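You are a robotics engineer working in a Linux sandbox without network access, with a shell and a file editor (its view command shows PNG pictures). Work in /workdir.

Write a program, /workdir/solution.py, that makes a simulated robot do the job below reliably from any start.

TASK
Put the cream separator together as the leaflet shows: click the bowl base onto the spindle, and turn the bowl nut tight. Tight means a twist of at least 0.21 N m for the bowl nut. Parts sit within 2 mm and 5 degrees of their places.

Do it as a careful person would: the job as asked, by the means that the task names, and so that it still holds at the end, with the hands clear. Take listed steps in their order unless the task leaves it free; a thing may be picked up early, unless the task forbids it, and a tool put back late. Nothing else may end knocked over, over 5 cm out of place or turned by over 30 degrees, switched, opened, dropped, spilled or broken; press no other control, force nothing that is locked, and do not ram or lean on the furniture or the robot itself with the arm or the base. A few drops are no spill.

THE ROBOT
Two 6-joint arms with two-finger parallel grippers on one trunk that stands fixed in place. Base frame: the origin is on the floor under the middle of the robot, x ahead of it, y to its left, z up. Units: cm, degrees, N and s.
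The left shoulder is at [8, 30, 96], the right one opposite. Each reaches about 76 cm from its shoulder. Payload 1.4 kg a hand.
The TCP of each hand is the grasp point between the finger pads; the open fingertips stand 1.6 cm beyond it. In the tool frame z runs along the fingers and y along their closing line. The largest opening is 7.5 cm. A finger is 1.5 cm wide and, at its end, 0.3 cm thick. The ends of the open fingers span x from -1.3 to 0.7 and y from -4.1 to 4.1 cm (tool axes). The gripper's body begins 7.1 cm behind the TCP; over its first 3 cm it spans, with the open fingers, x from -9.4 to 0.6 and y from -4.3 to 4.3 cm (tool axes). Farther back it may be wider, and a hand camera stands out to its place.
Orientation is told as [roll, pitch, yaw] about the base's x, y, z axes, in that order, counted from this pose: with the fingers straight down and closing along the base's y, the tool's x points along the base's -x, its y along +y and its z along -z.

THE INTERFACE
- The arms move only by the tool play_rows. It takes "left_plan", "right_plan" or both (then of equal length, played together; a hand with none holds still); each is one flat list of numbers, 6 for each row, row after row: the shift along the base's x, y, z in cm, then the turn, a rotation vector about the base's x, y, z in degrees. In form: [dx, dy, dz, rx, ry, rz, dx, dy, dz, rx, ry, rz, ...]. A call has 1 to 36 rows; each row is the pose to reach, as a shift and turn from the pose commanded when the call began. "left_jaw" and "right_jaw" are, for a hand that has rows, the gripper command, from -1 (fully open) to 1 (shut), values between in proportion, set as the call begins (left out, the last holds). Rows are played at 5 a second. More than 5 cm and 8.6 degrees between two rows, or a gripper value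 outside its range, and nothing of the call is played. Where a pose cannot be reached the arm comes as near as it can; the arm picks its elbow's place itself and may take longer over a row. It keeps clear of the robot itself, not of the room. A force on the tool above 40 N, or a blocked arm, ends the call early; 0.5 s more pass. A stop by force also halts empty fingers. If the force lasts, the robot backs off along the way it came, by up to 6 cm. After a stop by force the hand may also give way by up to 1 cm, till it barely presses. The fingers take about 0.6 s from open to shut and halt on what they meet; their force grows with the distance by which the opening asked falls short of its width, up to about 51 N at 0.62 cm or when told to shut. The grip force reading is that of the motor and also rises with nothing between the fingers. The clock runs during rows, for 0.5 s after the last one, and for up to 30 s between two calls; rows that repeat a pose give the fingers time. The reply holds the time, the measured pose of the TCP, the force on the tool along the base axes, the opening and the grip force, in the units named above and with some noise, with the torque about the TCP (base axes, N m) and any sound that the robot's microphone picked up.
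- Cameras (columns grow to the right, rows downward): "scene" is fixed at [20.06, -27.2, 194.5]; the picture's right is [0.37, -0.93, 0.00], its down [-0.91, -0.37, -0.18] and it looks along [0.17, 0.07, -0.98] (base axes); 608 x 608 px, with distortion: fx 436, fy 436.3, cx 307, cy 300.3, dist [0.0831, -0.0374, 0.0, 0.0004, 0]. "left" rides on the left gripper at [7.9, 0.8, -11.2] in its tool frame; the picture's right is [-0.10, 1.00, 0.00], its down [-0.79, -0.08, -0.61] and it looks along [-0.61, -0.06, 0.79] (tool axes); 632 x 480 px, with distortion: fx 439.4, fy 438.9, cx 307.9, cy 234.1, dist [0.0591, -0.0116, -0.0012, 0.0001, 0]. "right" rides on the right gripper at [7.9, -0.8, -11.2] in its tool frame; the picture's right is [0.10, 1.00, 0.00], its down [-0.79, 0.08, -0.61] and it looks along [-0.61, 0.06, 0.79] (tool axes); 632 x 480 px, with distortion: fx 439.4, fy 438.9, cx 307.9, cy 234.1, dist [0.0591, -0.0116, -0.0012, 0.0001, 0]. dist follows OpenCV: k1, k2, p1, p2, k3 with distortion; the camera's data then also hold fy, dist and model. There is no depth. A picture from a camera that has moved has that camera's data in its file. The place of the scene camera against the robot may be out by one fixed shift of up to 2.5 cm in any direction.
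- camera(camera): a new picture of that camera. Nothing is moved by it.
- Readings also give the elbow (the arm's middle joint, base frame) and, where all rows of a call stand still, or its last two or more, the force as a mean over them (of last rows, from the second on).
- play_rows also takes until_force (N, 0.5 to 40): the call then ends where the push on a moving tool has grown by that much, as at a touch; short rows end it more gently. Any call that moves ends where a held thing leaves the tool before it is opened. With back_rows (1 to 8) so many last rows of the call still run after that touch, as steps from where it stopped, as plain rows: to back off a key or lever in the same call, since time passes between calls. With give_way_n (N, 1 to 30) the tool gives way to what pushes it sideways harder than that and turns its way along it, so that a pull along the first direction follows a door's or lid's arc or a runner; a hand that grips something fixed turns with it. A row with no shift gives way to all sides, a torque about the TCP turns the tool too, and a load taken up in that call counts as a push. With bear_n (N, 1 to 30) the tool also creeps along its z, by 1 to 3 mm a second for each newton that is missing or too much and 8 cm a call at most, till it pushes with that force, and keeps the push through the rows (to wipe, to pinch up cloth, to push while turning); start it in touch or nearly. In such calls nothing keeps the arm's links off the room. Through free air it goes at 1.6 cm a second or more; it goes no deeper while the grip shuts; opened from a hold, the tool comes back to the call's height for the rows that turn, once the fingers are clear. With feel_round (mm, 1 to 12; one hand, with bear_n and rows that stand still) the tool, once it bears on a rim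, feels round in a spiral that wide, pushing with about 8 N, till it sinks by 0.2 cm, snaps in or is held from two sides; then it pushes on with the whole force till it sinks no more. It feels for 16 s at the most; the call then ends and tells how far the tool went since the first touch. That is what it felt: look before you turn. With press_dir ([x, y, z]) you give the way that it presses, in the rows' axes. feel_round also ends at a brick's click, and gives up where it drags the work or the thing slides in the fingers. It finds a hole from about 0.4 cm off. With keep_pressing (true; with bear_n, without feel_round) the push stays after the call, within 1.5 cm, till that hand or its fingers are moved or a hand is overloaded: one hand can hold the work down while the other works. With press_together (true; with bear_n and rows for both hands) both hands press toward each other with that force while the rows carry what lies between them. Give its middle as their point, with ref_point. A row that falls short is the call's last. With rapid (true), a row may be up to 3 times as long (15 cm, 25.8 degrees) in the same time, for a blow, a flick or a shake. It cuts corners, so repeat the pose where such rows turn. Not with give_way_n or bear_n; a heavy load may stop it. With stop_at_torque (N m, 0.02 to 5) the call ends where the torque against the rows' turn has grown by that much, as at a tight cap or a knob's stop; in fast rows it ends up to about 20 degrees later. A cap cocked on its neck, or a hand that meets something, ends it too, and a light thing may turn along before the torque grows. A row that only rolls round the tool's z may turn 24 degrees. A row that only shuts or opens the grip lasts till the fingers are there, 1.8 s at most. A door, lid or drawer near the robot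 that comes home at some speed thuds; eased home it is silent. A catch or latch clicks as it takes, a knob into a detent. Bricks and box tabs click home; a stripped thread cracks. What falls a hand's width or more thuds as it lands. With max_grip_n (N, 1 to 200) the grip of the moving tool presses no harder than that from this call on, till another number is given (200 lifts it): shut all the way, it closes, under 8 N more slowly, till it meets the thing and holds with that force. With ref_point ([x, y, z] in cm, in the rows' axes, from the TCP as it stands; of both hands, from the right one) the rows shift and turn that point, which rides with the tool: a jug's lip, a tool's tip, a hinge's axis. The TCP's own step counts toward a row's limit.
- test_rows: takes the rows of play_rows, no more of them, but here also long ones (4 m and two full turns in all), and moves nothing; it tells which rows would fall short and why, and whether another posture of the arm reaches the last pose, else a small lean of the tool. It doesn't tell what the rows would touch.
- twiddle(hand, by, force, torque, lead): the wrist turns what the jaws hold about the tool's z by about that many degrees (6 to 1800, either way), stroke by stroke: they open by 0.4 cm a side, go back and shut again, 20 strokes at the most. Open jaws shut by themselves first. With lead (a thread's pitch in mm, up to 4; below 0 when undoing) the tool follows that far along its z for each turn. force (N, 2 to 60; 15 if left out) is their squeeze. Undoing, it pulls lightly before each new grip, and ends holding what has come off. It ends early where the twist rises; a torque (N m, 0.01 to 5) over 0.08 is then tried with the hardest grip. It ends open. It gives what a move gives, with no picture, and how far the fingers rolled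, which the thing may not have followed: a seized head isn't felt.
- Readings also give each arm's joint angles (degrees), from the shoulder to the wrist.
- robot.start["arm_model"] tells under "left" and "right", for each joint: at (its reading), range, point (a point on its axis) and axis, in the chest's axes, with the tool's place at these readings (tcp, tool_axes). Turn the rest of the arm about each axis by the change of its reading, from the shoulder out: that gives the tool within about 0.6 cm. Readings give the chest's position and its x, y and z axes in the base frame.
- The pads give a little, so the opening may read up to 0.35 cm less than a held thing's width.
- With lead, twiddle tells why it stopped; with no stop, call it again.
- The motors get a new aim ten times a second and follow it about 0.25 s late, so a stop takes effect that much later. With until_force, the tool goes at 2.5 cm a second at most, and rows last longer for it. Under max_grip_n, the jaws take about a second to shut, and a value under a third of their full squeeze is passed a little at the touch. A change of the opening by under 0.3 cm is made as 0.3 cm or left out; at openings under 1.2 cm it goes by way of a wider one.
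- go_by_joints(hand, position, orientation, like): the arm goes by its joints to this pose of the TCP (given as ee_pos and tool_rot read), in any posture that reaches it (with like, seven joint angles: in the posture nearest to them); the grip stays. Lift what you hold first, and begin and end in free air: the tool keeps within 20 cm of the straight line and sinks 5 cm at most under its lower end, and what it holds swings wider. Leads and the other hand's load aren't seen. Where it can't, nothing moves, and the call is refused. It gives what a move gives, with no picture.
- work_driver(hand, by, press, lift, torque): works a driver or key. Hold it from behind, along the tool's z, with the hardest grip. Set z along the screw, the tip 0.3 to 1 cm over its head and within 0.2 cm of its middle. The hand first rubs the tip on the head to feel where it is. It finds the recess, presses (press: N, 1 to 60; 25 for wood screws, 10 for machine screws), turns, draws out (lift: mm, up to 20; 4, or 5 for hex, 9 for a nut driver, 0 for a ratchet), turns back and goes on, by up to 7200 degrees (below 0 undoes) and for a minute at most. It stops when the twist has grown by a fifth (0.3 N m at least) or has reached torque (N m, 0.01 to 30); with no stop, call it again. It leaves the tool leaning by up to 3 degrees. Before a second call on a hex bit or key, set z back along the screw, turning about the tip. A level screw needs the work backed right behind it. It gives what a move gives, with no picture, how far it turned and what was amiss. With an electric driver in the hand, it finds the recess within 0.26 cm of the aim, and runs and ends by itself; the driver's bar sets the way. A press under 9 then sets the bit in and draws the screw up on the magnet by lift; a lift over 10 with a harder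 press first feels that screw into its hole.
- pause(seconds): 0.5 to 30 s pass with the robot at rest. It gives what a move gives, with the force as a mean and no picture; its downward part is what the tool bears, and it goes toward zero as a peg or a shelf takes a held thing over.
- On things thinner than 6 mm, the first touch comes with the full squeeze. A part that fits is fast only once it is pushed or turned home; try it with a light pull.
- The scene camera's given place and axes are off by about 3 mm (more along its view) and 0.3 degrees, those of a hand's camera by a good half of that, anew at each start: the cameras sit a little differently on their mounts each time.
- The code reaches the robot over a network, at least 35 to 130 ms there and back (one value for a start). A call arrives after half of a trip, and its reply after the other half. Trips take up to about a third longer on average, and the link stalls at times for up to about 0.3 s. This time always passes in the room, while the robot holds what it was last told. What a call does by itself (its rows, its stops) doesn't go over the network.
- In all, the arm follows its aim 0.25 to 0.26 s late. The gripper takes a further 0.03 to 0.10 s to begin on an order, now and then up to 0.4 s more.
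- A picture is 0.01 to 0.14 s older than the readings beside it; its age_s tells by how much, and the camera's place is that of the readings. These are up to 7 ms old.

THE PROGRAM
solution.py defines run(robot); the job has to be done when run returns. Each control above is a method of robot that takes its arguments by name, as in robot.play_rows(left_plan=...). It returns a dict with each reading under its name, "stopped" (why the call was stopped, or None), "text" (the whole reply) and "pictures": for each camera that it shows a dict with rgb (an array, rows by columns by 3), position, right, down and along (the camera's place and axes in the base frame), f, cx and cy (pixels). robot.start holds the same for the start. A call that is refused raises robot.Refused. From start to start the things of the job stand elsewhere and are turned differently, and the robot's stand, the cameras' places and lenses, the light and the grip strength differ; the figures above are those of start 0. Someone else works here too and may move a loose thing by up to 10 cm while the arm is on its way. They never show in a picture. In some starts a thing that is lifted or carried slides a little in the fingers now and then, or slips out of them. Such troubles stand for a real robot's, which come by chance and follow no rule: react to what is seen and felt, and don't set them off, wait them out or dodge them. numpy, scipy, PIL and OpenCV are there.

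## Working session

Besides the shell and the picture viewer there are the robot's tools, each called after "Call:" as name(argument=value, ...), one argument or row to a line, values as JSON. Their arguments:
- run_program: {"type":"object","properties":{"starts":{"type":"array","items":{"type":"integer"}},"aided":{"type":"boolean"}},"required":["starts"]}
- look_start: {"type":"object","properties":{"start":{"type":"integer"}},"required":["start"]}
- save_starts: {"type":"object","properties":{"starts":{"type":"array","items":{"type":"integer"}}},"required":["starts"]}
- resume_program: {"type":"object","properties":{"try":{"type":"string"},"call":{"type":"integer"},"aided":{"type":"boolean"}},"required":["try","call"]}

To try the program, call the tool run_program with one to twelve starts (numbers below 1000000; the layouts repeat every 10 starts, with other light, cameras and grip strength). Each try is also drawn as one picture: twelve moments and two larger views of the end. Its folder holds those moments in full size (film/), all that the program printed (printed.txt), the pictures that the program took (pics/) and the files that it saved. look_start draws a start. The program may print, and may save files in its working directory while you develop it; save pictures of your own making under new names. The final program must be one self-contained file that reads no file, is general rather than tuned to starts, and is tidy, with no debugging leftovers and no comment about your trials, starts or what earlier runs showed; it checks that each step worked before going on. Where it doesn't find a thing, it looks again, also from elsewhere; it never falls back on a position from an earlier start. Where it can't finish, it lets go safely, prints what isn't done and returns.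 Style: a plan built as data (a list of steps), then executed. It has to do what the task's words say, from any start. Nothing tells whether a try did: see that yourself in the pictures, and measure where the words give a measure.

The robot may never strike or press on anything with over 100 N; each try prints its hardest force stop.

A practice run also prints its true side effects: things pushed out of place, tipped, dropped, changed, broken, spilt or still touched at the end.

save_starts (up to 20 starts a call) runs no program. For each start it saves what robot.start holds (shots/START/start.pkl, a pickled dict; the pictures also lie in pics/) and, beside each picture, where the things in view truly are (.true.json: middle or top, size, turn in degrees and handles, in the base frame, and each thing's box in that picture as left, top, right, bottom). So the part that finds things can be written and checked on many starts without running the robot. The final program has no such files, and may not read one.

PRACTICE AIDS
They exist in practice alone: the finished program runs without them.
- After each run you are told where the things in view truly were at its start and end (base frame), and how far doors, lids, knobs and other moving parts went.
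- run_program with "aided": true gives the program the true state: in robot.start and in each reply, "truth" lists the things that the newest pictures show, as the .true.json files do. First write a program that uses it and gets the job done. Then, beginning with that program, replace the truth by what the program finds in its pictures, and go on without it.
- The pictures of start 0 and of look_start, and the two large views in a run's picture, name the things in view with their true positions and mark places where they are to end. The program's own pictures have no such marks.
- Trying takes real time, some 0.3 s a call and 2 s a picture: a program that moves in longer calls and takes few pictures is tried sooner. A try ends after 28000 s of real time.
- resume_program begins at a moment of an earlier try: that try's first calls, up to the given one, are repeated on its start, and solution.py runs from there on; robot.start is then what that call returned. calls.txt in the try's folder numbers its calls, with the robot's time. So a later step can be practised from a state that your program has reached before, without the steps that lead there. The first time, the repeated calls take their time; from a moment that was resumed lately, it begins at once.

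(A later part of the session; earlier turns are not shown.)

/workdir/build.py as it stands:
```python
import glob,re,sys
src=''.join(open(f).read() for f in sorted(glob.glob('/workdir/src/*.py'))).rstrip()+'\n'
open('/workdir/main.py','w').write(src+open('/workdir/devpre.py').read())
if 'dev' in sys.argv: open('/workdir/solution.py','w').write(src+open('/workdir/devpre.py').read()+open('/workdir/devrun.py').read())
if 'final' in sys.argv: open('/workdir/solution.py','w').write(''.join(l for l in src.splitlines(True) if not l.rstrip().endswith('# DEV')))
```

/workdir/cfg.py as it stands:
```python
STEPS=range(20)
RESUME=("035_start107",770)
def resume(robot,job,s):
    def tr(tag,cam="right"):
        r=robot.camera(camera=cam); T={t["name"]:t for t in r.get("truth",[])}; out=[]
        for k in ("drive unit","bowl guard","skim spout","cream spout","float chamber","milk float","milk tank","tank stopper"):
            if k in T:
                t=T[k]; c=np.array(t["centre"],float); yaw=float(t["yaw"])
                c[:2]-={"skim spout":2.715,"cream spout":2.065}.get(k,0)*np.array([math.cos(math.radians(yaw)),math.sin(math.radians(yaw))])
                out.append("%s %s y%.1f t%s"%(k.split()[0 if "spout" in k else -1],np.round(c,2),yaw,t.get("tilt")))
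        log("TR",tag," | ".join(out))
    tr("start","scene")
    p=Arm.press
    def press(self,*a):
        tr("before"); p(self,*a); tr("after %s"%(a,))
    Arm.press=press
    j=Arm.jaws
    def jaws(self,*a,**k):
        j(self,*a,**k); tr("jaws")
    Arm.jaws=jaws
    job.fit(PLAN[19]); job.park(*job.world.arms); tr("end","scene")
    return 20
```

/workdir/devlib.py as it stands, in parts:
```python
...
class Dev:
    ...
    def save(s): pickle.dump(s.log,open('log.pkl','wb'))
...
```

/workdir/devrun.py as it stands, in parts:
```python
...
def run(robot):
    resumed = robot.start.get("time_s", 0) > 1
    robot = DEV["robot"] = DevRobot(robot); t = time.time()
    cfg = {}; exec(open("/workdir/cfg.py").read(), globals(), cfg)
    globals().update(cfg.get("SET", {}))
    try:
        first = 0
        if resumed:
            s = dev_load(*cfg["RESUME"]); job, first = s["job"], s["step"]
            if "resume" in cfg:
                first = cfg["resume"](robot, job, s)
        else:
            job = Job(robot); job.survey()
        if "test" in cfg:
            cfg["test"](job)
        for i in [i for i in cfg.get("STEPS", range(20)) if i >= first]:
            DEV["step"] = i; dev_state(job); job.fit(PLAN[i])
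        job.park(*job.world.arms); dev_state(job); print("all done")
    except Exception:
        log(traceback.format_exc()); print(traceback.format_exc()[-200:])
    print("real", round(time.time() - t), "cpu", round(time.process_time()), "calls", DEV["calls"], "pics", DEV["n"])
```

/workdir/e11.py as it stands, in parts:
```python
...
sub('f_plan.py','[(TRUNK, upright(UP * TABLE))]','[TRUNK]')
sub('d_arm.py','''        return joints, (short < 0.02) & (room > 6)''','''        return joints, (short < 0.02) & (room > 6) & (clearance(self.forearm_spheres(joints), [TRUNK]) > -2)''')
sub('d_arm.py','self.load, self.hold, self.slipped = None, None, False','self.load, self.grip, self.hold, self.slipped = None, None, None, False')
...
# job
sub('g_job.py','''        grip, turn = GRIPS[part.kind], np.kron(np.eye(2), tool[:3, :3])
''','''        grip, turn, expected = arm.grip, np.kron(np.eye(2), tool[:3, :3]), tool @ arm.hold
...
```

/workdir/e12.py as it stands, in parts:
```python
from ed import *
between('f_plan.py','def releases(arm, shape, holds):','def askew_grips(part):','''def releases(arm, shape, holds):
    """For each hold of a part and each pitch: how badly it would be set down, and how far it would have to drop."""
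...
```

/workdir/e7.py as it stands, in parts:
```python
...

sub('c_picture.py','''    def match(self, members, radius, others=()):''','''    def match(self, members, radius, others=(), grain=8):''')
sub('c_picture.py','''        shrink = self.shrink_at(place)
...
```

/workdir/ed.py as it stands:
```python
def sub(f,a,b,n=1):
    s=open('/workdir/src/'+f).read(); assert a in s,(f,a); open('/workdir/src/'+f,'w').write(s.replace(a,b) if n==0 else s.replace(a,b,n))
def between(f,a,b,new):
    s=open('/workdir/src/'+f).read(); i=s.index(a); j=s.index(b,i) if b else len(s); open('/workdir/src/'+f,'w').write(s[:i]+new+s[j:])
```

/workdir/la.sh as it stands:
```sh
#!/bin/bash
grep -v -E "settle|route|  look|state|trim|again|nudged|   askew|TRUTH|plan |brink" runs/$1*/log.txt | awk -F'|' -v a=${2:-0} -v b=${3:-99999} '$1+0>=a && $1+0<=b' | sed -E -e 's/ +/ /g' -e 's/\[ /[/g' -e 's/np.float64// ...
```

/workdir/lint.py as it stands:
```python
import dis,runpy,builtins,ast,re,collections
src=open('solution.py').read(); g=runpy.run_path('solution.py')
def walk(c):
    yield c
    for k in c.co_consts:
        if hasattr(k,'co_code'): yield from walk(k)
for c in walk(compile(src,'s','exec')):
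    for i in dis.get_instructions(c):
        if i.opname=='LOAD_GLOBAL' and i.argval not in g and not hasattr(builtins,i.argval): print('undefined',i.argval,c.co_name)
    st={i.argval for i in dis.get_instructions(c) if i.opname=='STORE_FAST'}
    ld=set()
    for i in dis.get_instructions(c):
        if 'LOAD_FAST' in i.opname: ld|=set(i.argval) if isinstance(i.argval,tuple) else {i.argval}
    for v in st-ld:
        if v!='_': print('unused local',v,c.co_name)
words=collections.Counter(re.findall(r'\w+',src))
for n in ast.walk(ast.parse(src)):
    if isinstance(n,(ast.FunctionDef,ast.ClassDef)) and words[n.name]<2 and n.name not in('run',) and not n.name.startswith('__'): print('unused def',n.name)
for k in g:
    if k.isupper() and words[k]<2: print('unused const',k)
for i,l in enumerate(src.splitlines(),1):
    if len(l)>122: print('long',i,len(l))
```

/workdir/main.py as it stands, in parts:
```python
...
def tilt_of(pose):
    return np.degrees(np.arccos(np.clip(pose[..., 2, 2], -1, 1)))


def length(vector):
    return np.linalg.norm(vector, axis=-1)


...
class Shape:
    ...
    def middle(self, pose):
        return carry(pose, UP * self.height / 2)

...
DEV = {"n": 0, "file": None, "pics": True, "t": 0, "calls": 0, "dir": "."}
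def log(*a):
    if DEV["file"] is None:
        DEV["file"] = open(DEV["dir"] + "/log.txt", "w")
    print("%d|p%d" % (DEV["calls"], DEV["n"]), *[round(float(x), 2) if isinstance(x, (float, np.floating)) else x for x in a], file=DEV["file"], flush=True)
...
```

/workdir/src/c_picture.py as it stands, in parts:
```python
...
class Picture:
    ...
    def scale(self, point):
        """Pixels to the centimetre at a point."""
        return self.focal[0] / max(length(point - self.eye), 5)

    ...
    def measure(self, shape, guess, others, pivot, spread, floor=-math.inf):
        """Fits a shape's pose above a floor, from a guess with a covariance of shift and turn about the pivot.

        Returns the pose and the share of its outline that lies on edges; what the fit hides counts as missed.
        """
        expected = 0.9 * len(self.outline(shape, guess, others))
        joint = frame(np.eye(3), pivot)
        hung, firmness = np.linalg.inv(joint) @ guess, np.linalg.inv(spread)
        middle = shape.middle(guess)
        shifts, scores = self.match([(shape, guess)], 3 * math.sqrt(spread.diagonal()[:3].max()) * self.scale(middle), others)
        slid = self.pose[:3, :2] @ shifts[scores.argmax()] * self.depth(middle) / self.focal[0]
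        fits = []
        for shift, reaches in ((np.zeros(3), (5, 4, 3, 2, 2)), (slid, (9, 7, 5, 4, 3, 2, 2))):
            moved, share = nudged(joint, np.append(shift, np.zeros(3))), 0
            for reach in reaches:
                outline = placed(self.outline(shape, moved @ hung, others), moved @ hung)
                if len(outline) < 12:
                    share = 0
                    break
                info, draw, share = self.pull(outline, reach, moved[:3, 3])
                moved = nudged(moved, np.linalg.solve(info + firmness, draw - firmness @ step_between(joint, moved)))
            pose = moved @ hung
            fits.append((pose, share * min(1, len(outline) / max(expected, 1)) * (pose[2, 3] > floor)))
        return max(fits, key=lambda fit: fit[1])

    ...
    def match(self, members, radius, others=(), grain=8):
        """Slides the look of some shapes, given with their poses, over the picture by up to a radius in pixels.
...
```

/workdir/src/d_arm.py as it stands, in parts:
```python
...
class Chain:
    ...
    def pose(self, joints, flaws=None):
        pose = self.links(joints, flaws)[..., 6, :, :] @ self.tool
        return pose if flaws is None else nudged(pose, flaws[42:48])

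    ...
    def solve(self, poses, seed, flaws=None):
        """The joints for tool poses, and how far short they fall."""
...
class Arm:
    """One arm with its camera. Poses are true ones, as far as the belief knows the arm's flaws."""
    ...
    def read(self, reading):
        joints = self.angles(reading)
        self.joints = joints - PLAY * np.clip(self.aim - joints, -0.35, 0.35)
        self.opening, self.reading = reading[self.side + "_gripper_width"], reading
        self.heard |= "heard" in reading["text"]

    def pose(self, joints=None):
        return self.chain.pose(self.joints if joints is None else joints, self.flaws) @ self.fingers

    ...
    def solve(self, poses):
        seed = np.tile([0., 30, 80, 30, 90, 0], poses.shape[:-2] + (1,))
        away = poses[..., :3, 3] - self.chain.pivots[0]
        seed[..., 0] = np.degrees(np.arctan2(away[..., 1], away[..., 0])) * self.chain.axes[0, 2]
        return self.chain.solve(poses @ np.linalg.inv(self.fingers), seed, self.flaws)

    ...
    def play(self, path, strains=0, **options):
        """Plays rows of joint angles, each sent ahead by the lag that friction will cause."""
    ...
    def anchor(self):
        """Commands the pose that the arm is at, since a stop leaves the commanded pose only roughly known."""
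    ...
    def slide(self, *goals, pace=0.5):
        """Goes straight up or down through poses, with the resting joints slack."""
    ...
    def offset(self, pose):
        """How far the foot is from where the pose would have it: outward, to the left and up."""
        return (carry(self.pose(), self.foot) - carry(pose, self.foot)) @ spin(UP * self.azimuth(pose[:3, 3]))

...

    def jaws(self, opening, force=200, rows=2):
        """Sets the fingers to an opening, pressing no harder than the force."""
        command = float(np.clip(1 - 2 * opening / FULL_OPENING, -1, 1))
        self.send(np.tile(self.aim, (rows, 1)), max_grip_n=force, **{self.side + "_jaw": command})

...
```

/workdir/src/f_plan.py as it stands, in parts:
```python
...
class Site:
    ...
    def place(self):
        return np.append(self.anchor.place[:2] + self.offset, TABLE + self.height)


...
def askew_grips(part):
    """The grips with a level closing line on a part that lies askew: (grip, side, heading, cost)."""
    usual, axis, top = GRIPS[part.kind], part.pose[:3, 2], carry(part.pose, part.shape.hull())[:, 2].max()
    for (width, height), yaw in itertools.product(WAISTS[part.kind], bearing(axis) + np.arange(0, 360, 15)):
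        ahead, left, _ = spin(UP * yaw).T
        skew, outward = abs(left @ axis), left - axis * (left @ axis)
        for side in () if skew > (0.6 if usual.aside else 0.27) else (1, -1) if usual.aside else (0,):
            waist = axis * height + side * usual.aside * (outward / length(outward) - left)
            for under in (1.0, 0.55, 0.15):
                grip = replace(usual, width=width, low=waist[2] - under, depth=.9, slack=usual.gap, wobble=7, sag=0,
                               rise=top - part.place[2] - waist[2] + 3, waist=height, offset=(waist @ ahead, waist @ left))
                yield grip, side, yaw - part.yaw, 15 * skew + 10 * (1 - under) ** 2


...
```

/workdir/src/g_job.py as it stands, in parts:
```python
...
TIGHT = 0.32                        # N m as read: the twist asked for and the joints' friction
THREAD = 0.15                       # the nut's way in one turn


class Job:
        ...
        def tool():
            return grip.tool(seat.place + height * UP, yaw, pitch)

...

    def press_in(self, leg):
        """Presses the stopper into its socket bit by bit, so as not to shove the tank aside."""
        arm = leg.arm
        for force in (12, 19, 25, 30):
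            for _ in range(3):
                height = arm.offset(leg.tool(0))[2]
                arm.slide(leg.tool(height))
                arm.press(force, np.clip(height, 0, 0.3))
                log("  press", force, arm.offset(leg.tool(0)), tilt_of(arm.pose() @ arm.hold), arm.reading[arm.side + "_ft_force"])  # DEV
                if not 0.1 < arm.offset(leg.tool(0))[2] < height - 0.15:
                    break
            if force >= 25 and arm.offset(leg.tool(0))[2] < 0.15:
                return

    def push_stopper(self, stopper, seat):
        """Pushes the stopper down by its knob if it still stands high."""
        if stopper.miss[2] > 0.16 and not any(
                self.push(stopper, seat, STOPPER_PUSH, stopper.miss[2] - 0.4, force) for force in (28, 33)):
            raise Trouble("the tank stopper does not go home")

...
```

View /workdir/v/t.png

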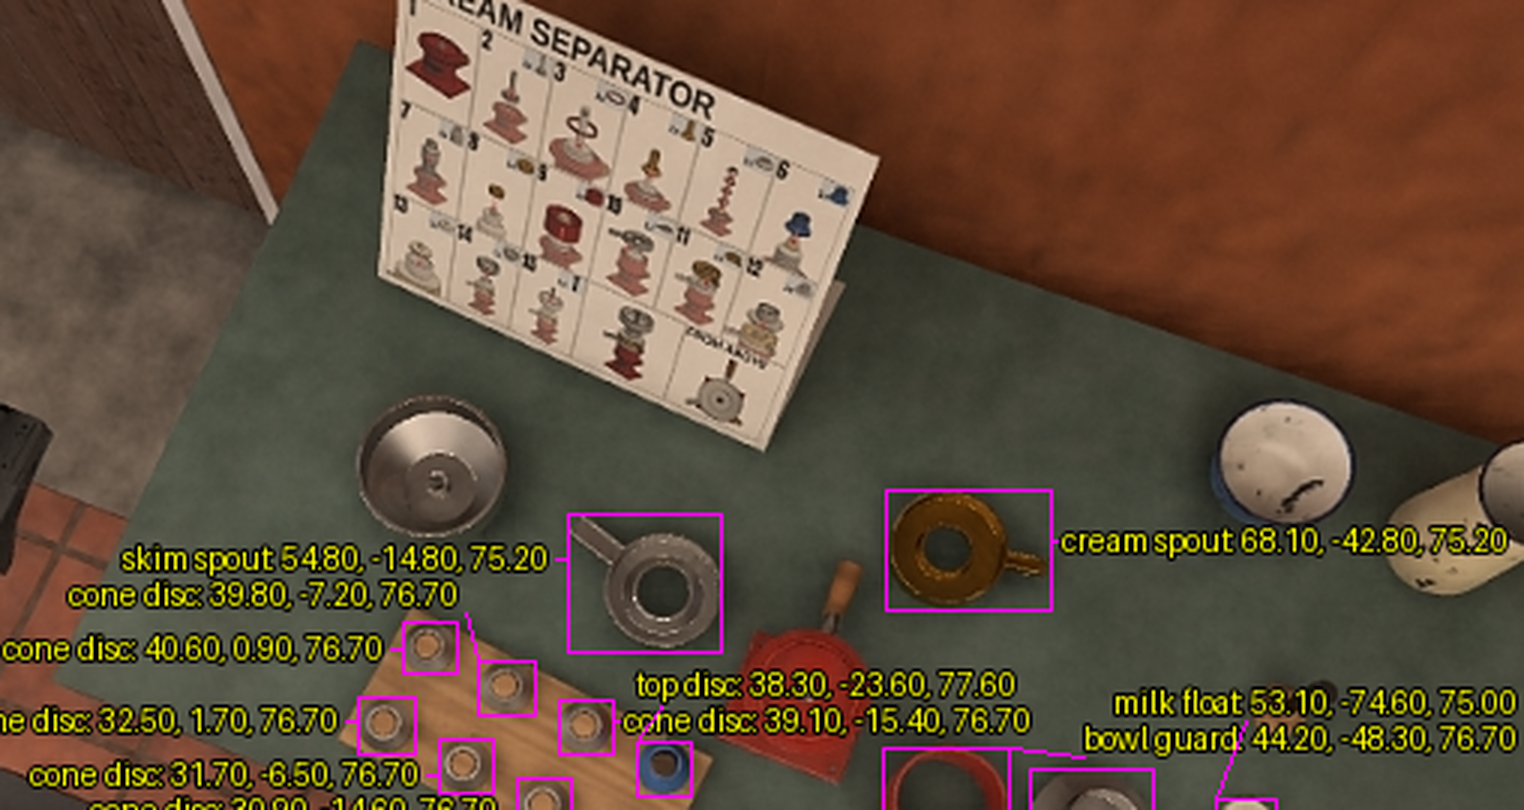

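View /workdir/v/t2.png

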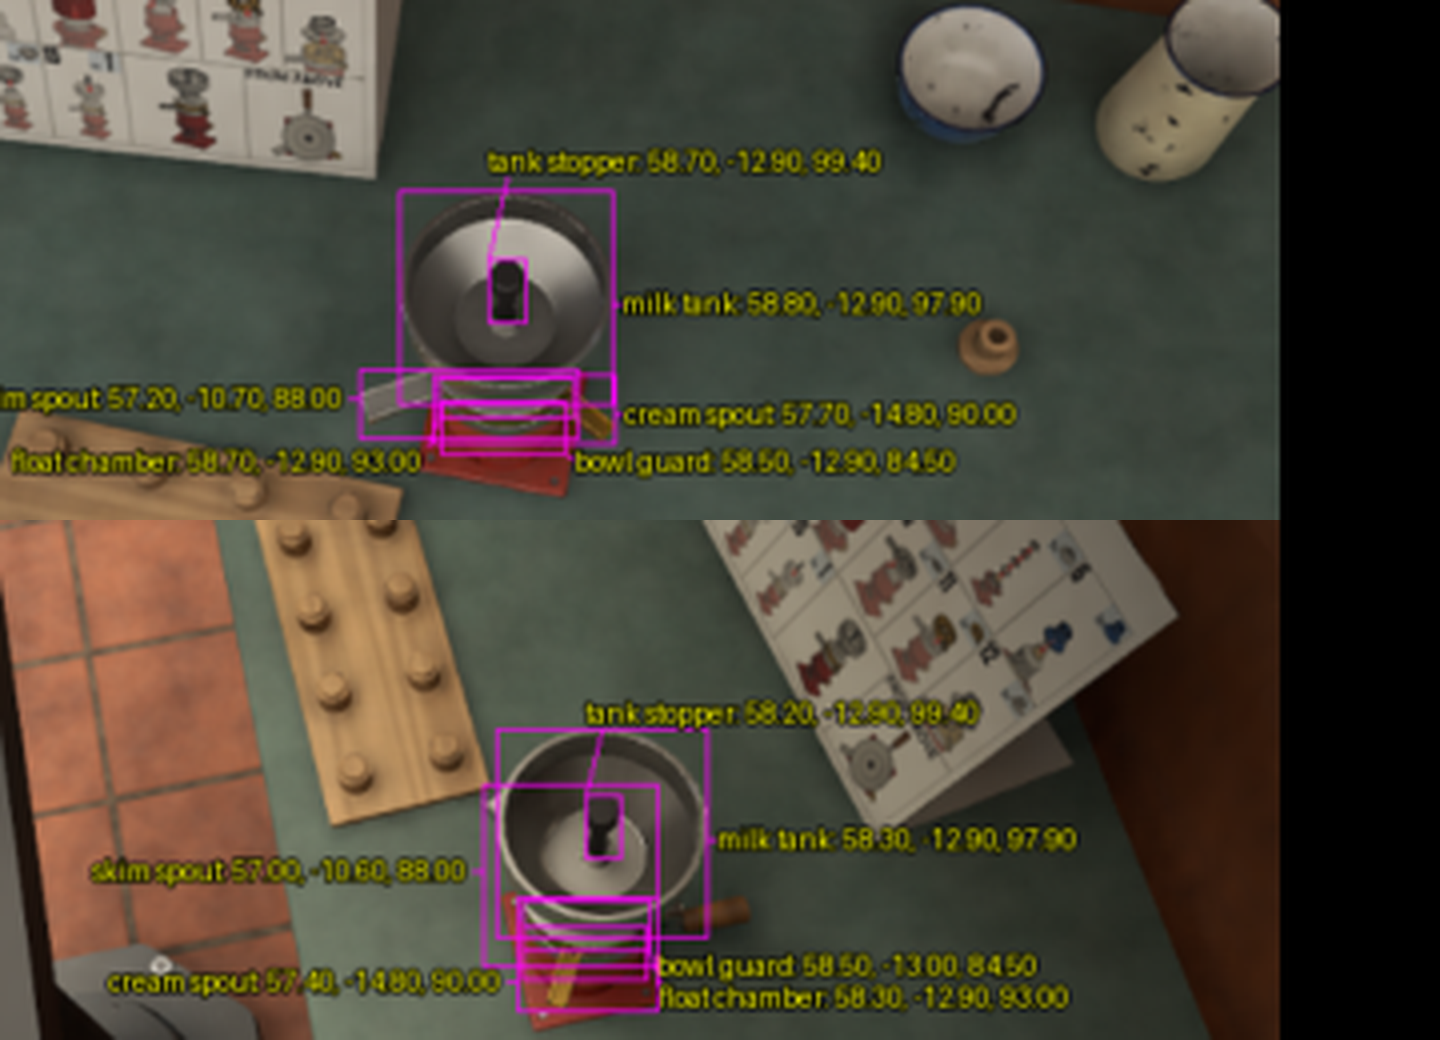

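```bash
cd /workdir && cat > /tmp/e.py <<'E'
from ed import *
sub('d_arm.py','''    def jaws(self, opening''','''    def shift(self, pose):
        """Takes each joint from where it has stuck to where it belongs for a pose close by."""
        self.wish, self.ways = self.joints, np.zeros(6)
        self.play(np.linspace(self.joints, self.solve(pose)[0], 6)[[1, 2, 3, 4, 5, 5]])

    def jaws(self, opening''')
between('g_job.py','    def press_in(self','    def push_stopper','''    def press_in(self, leg):
        """Presses the stopper into its socket bit by bit, each time taking the tank back to the middle."""
        arm, force = leg.arm, 9
        while force < 32:
            before = arm.offset(leg.tool(0))[2]
            arm.press(force, np.clip(before, 0, 0.3))
            height = arm.offset(leg.tool(0))[2]
            log("  press", force, arm.offset(leg.tool(0)), tilt_of(arm.pose() @ arm.hold), arm.reading[arm.side + "_ft_force"])  # DEV
            arm.slide(leg.tool(height))
            for _ in range(4):
                if length(arm.offset(leg.tool(0))[:2]) > 0.13:
                    arm.shift(leg.tool(height))
                    log("  shifted", arm.offset(leg.tool(0)), arm.reading[arm.side + "_ft_force"])  # DEV
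            if height < 0.15:
                force = 25 if force < 25 else math.inf
            else:
                force += 3.5 if height > before - 0.15 else 0.5

''')
E
python3 - < /tmp/e.py; python3 - <<'E'
s=open('/workdir/cfg.py').read()
s=s.replace('''    j=Arm.jaws
    def jaws(self,*a,**k):
        j(self,*a,**k); tr("jaws")
    Arm.jaws=jaws
''','''    j=Arm.shift
    def shift(self,*a,**k):
        j(self,*a,**k); tr("shift")
    Arm.shift=shift
''').replace('tr("before"); ','')
open('/workdir/cfg.py','w').write(s)
E
python3 build.py dev
```

```text
(no output)
```

Call:
resume_program(
  try="035_start107",
  call=770,
  aided=true,
)

```text
start 107: the program ran to its end; ended at 2024 s after 59 calls; force stops 0; side effects: none; picture: runs/039_start107/film.png
truly, at the start (base frame, cm): bowl seal middle [44.6, -38.9, 76.2], turned -80.0 degrees; milk distributor middle [48.7, -18.2, 76.7], turned -85.0 degrees; cone disc middle [42.4, 31.0, 76.7], turned -89.0 degrees; cone disc middle [42.6, 22.8, 76.7], turned -89.0 degrees; cone disc middle [42.7, 14.6, 76.7], turned -89.0 degrees; cone disc middle [42.9, 6.4, 76.7], turned -89.0 degrees; cone disc middle [50.6, 31.1, 76.7], turned -89.0 degrees; cone disc middle [50.8, 22.9, 76.7], turned -89.0 degrees; cone disc middle [50.9, 14.7, 76.7], turned -89.0 degrees; top disc middle [51.1, 6.6, 77.6], turned -89.0 degrees; bowl hood middle [45.0, -49.4, 77.6], turned -84.0 degrees; bowl guard middle [56.1, -29.3, 76.7], turned -91.0 degrees; skim spout middle [67.2, 3.1, 75.2], turned 40.0 degrees; cream spout middle [73.5, -30.5, 75.2], turned -73.0 degrees; float chamber middle [57.5, -43.0, 76.2], turned -91.0 degrees; milk float middle [55.8, -53.4, 75.0], turned -88.0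 degrees
truly, at the end (base frame, cm): bowl guard middle [58.5, -13.0, 84.5], turned -81.0 degrees; skim spout middle [57.1, -10.7, 88.0], turned 120.0 degrees; cream spout middle [57.5, -14.8, 90.0], turned -119.0 degrees; float chamber middle [58.6, -12.9, 93.0], turned -61.0 degrees; milk tank middle [58.7, -12.9, 97.9], turned -103.0 degrees; tank stopper middle [58.6, -13.0, 99.4], turned -15.0 degrees; seal rest middle [44.6, -38.9, 75.0], turned -80.0 degrees
all done
real 185 cpu 8 calls 829 pics 193
```

```bash
cd /workdir && grep -E "TR |press|lowered|left|TROUBLE|shifted|ANCHOR|anchored" $(ls -d runs/*_start107 | tail -1)/log.txt | sed -E -e 's/ +/ /g' -e 's/\[ /[/g' -e 's/np.float64//' | cut -c1-250
```

```text
771|p186 TR start skim [58.46 -13.05 88. ] y120.0 t0 | tank [58.5 -13. 97.9] y-103.0 t0 | stopper [66.5 -57.6 78.7] y-65.0 t0
803|p192 lowered [0.17 0.11 1.52] 0.44 [1.9, -0.5, 0.8]
805|p192 TR after (9, (0.3)) skim [58.46 -13.05 88. ] y120.0 t0 | tank [58.6 -13. 97.9] y-103.0 t0 | stopper [58.5 -13. 100. ] y-15.0 t1
805|p192 press 9 [-0.19 -0.13 0.64] 0.06 [1.8, 1.5, 0.4]
808|p192 TR shift skim [58.46 -13.05 88. ] y120.0 t0 | tank [58.6 -13. 97.9] y-103.0 t0 | stopper [58.5 -13. 100. ] y-15.0 t1
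808|p192 shifted [-0.18 0.08 0.54] [-2.9, -0.1, -1.3]
810|p192 TR shift skim [58.46 -13.05 88. ] y120.0 t0 | tank [58.6 -13. 97.9] y-103.0 t0 | stopper [58.5 -13. 100. ] y-15.0 t1
810|p192 shifted [-0.18 0.07 0.56] [0.0, 0.1, 0.0]
812|p192 TR shift skim [58.46 -13.05 88. ] y120.0 t0 | tank [58.6 -13. 97.9] y-103.0 t0 | stopper [58.5 -13. 100. ] y-15.0 t1
812|p192 shifted [-0.16 0.07 0.54] [-1.8, -1.8, -0.2]
814|p192 TR shift skim [58.46 -13.05 88. ] y120.0 t0 | tank [58.6 -13. 97.9] y-103.0 t0 | stopper [58.5 -13. 100. ] y-15.0 t1
814|p192 shifted [-0.16 0.01 0.58] [0.5, 0.7, 0.3]
816|p192 TR after (9.5, (0.3)) skim [58.46 -13.05 88. ] y120.0 t0 | tank [58.6 -12.9 97.9] y-103.0 t0 | stopper [58.5 -13. 99.8] y-15.0 t1
816|p192 press 9.5 [-0.11 0.11 0.39] 0.15 [-0.9, -0.5, -0.6]
819|p192 TR after (10.0, (0.3)) skim [58.46 -13.05 88. ] y120.0 t0 | tank [58.7 -12.9 97.9] y-103.0 t0 | stopper [58.6 -12.9 99.4] y-15.0 t1
819|p192 press 10.0 [-0.02 0.18 -0.01] 0.29 [-1.5, -0.6, -1.1]
822|p192 TR after (25, (0.0)) skim [58.46 -13.05 88. ] y120.0 t0 | tank [58.7 -12.9 97.9] y-103.0 t0 | stopper [58.6 -13. 99.4] y-15.0 t2
822|p192 press 25 [-0.02 0.01 -0.02] 0.28 [-1.1, -1.1, 0.1]
827|p193 left [-0.02 0. -0.07] 0.91 [-0.01 0.02 -0.07 0.22 -0.03 0. ] tint 0.9
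829|p193 TR end guard [58.5 -13. 84.5] y-81.0 t0 | skim [58.46 -13.05 88. ] y120.0 t0 | cream [58.5 -12.99 90. ] y-119.0 t0 | chamber [58.6 -12.9 93. ] y-61.0 t0 | tank [58.7 -12.9 97.9] y-103.0 t0 | stopper [58.6 -13. 99.4] y-15.0 t1
```

```bash
cd /workdir && for s in 103 112 113 114; do echo == $s; grep -E "LEG|lowered|press" runs/035_start$s/log.txt | awk '/LEG tank stopper/{f=1} f' | sed -E -e 's/ +/ /g' -e 's/\[ /[/g' -e 's/(^|[^0-9])0\./\1./g' | cut -c1-100; done; python3 - <<'E'
from PIL import Image
import glob
fs=[f'runs/035_start{s}/film.png' for s in (103,112,113,114)]+sorted(glob.glob('runs/031_start*/film.png'))
print(fs)
a=Image.new('RGB',(1600,1400))
for i,f in enumerate(fs[:14]):
    a.paste(Image.open(f).crop((120,690,520,790)).resize((800,200),Image.LANCZOS),(800*(i%2),200*(i//2)))
a.save('v/t.png')
E
```

```text
== 103
1156|p236 LEG tank stopper right 60 0 swing .86 2.29 to [58.18 -13.44 95.42] elbow 52.59 81.95
1176|p241 lowered [.06 -.05 1.14] .31 [1.7, .3, 1.8]
1178|p241 press 12 [.02 -.16 .63] .11 [-.3, .3, .5]
1180|p241 press 12 [.11 -.05 .49] .49 [-1.8, -.2, .2]
1182|p241 press 19 [.06 -.12 -.08] .14 [-.6, .4, 1.3]
1184|p241 press 25 [.19 -.22 -.11] .6 [-1.2, -.1, 1.1]
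== 112
667|p170 LEG tank stopper right 50 0 swing 3.11 1.94 to [58.43 -13.19 95.42] elbow 62.75 64.24
689|p175 lowered [.02 .02 1.35] .24 [.3, -.7, 1.3]
691|p175 press 12 [-.21 -. 1.22] .07 [1.5, .9, .2]
693|p175 press 19 [-.23 .08 .62] .36 [.5, -.4, -1.2]
695|p175 press 19 [-.16 -.01 .59] .34 [1.8, .7, 2.5]
697|p175 press 25 [-.21 .09 .03] .36 [.2, .8, -.3]
== 113
939|p244 LEG tank stopper right 60 0 swing .12 1.81 to [58.6 -12.68 95.42] elbow 51.39 80.47
969|p249 lowered [.18 .03 1.29] .7 [2.2, -.5, .9]
971|p249 press 12 [-.24 .07 .18] .6 [-.6, .6, -2.9]
973|p249 press 12 [. .25 -.17] .1 [.0, 1.1, 1.5]
975|p249 press 19 [.12 -.04 -.19] .62 [-1.2, -.2, 2.5]
977|p249 press 25 [.19 .02 -.21] .73 [-1.6, .3, 1.1]
== 114
748|p194 LEG tank stopper right 50 0 swing 3.6 3.02 to [57.83 -14.23 95.42] elbow 48.34 65.05
771|p199 lowered [-.05 -.06 1.24] .29 [1.7, .2, .7]
773|p199 press 12 [-.1 -.23 .95] .17 [-.9, .6, -1.6]
775|p199 press 12 [-.07 -.12 .81] .38 [3.2, 1.2, 1.0]
777|p199 press 19 [-.3 -.14 .28] .46 [1.0, 1.0, -.7]
779|p199 press 19 [-.32 .02 .02] .28 [1.5, -.1, -.6]
781|p199 press 25 [-.29 -.18 -.04] .27 [-2.3, -.4, -1.7]
['runs/035_start103/film.png', 'runs/035_start112/film.png', 'runs/035_start113/film.png', 'runs/035_start114/film.png', 'runs/031_start102/film.png', 'runs/031_start103/film.png', 'runs/031_start104/film.png', 'runs/031_start105/film.png', 'runs/031_start106/film.png', 'runs/031_start107/film.png', 'runs/031_start108/film.png', 'runs/031_start109/film.png', 'runs/031_start110/film.png', 'runs/031_start111/film.png']
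```

View /workdir/v/t.png

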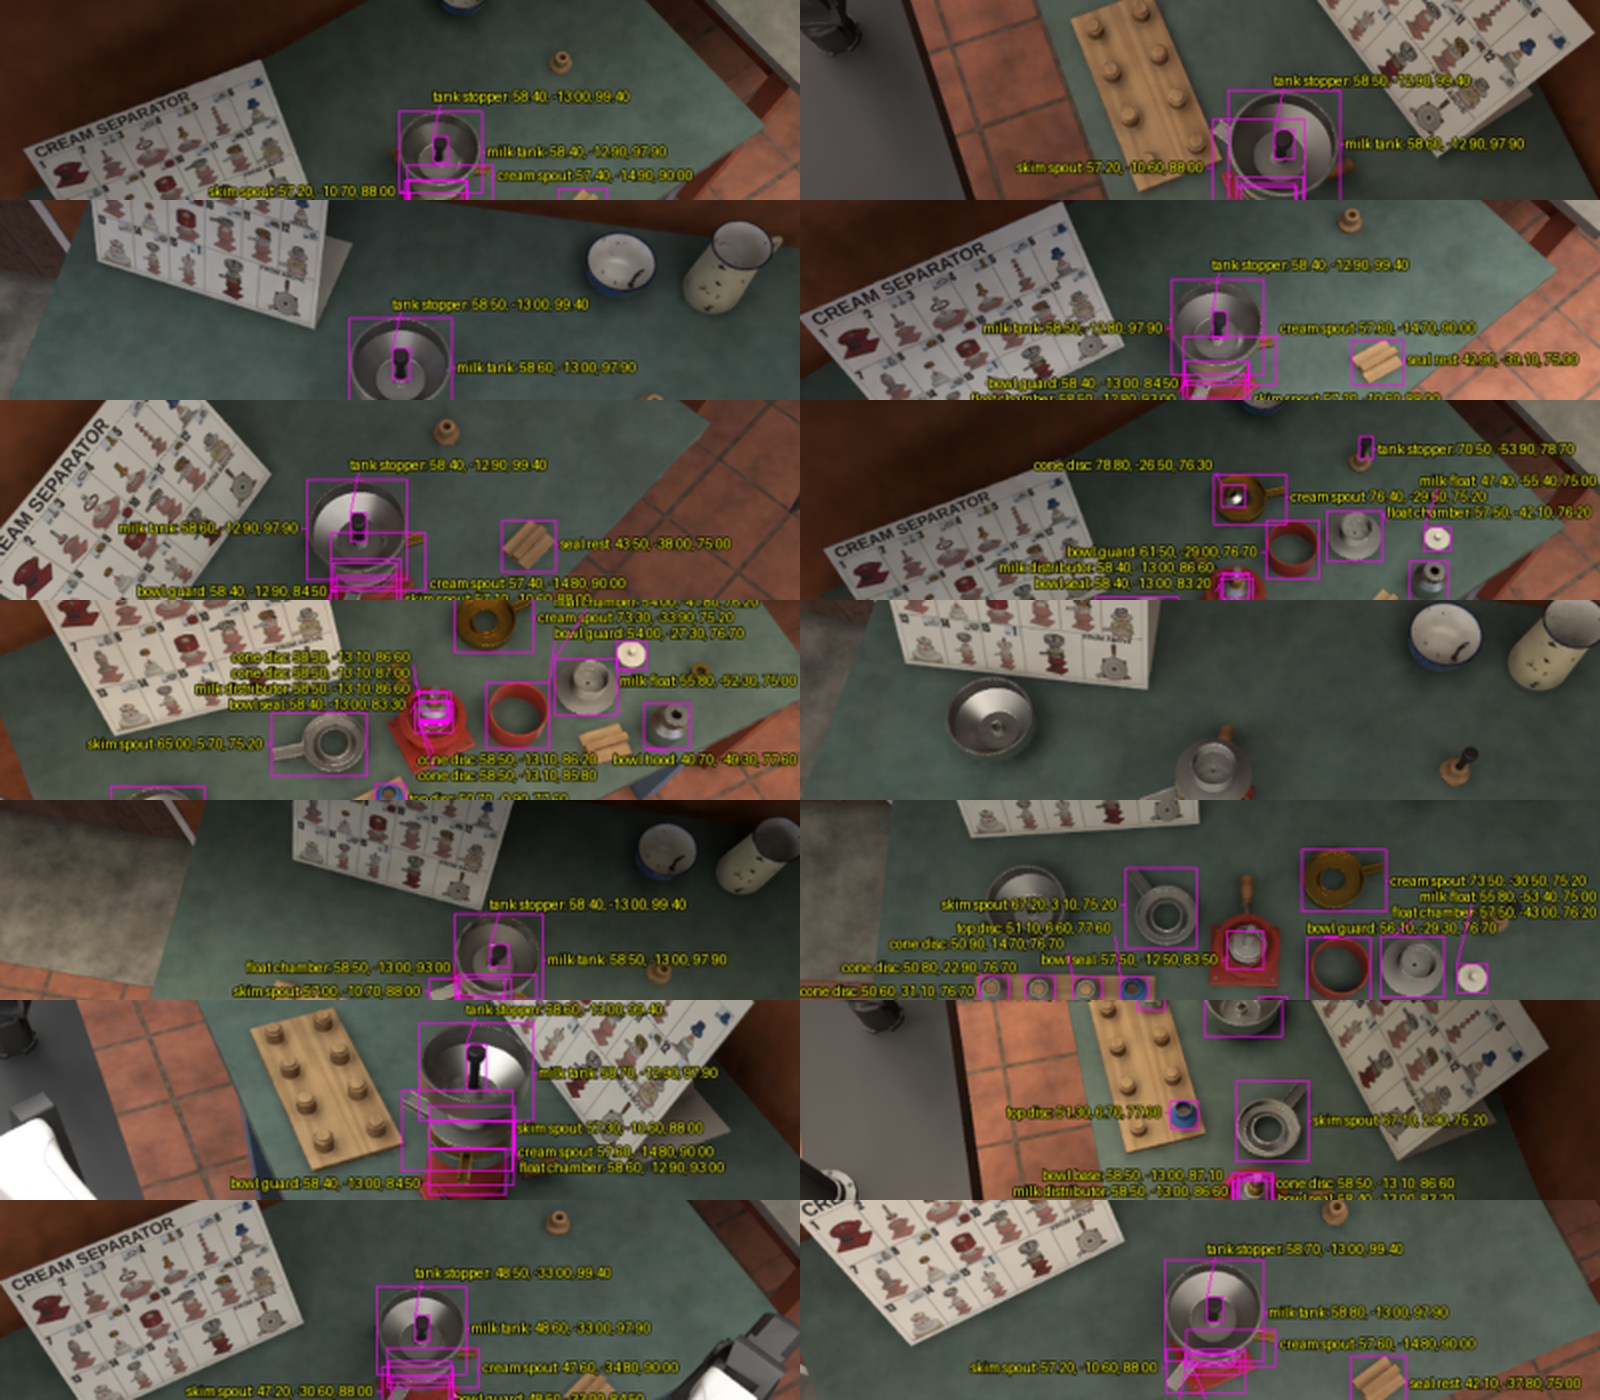

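```bash
cd /workdir && cat > /tmp/e.py <<'E'
from ed import *
between('d_arm.py','    def shift(self','    def jaws(self','')
between('g_job.py','    def press_in(self','    def push_stopper','''    def press_in(self, leg):
        """Presses the stopper into its socket bit by bit, so as not to shove the tank aside."""
        arm, force = leg.arm, 10
        while force < 32:
            before = arm.offset(leg.tool(0))[2]
            arm.slide(leg.tool(before, -SPREAD))
            arm.press(force, np.clip(before, 0, 0.3))
            height = arm.offset(leg.tool(0))[2]
            log("  press", force, arm.offset(leg.tool(0)), tilt_of(arm.pose() @ arm.hold), arm.reading[arm.side + "_ft_force"])  # DEV
            if height < 0.15:
                force = 25 if force < 25 else math.inf
            else:
                force += 4 if height > before - 0.15 else 0.5

''')
sub('g_job.py','''THREAD = 0.15                       # the nut's way in one turn
''','''THREAD = 0.15                       # the nut's way in one turn
SPREAD = 0.14                       # how far outward the arm flexes when it presses at the height of the tank
''')
E
python3 - < /tmp/e.py; echo 'STEPS=range(20)' > cfg.py; python3 build.py; cat build.py; (OMP_NUM_THREADS=1 timeout 400 python3 mock.py 20 2>&1 | tail -5)
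```

```text
import glob,re,sys
src=''.join(open(f).read() for f in sorted(glob.glob('/workdir/src/*.py'))).rstrip()+'\n'
open('/workdir/main.py','w').write(src+open('/workdir/devpre.py').read())
if 'dev' in sys.argv: open('/workdir/solution.py','w').write(src+open('/workdir/devpre.py').read()+open('/workdir/devrun.py').read())
if 'final' in sys.argv: open('/workdir/solution.py','w').write(''.join(l for l in src.splitlines(True) if not l.rstrip().endswith('# DEV')))
20 cpu 99 sim 1093 calls 488
```

```bash
cd /workdir && rm -rf src_bak11 && cp -r src src_bak11 && python3 build.py final && python3 lint.py; cp solution.py final_b.py; wc solution.py; sed -n 1,60p solution.py; grep -n -E "log\(|dev_|DEV|open\(" solution.py | head; awk 'length>125' solution.py | wc -l
```

```text
long 466 126
long 1760 123
  2502  15552 128362 solution.py
"""Puts the cream separator together.

The parts are found in the scene picture and measured in the hands' pictures by their outlines.
The same pictures teach a filter how far each arm's readings are off. Units: cm, degrees, N.
"""
import itertools
import math
from contextlib import suppress
from dataclasses import dataclass, replace

import cv2
import numpy as np
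from scipy.spatial.transform import Rotation

TABLE = 74.0
UP = np.array([0.0, 0.0, 1.0])
LEVEL = np.eye(4)
FINGERS_DOWN = np.diag([-1.0, 1.0, -1.0])
HANDS = ("right", "left")


class Trouble(Exception):
    """A step that did not work."""


# ---------------------------------------------------------------- geometry

def spin(vector):
    """The rotation matrices of rotation vectors in degrees."""
    x, y, z = np.moveaxis(np.radians(np.asarray(vector, float)), -1, 0)
    angle = np.sqrt(x * x + y * y + z * z)[..., None, None] + 1e-12
    zero = np.zeros_like(x)
    cross = np.stack([zero, -z, y, z, zero, -x, -y, x, zero], -1).reshape(x.shape + (3, 3)) / angle
    return np.eye(3) + np.sin(angle) * cross + (1 - np.cos(angle)) * (cross @ cross)


def frame(axes, place):
    """Poses as 4 x 4 matrices."""
    axes, place = np.asarray(axes, float), np.asarray(place, float)
    pose = np.zeros(np.broadcast_shapes(axes.shape[:-2], place.shape[:-1]) + (4, 4))
    pose[..., :3, :3], pose[..., :3, 3], pose[..., 3, 3] = axes, place, 1
    return pose


def upright(place, yaw=0.0):
    return frame(spin(np.multiply.outer(yaw, UP)), place)


def pitched(place, yaw, pitch):
    """A tool pose whose fingers lean forward from straight down and close along a level line."""
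    return upright(place, yaw) @ frame(spin(np.multiply.outer(pitch, [0, -1, 0])) @ FINGERS_DOWN, 0 * UP)


def raised(pose, height):
    return frame(pose[..., :3, :3], pose[..., :3, 3] + np.multiply.outer(height, UP))


def nudged(pose, step):
    """The pose after a shift and a turn about its own origin, both in base axes."""
    return frame(spin(step[..., 3:]) @ pose[..., :3, :3], pose[..., :3, 3] + step[..., :3])
336:# Each colour as log(red / green), log(blue / green) and log(brightness / the table's), then their spreads.
492:            r, g, b = np.moveaxis(np.log(values.astype(np.float32) + 4), -1, 0)
1
```

```bash
cd /workdir && sed -n '466p;1760p' solution.py; cat > /tmp/e.py <<'E'
from ed import *
sub('c_picture.py','''        shifts, scores = self.match([(shape, guess)], 3 * math.sqrt(spread.diagonal()[:3].max()) * self.scale(middle), others)
''','''        radius = 3 * math.sqrt(spread.diagonal()[:3].max()) * self.scale(middle)
        shifts, scores = self.match([(shape, guess)], radius, others)
''')
sub('f_plan.py','''                               rise=top - part.place[2] - waist[2] + 3, waist=height, offset=(waist @ ahead, waist @ left))
''','''                               rise=top - part.place[2] - waist[2] + 3, waist=height,
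                               offset=(waist @ ahead, waist @ left))
''')
E
python3 - < /tmp/e.py; rm -rf src_bak11 && cp -r src src_bak11 && python3 build.py final && python3 lint.py; cp solution.py final_b.py; python3 -c "import solution"
```

```text
        shifts, scores = self.match([(shape, guess)], 3 * math.sqrt(spread.diagonal()[:3].max()) * self.scale(middle), others)
                               rise=top - part.place[2] - waist[2] + 3, waist=height, offset=(waist @ ahead, waist @ left))
```

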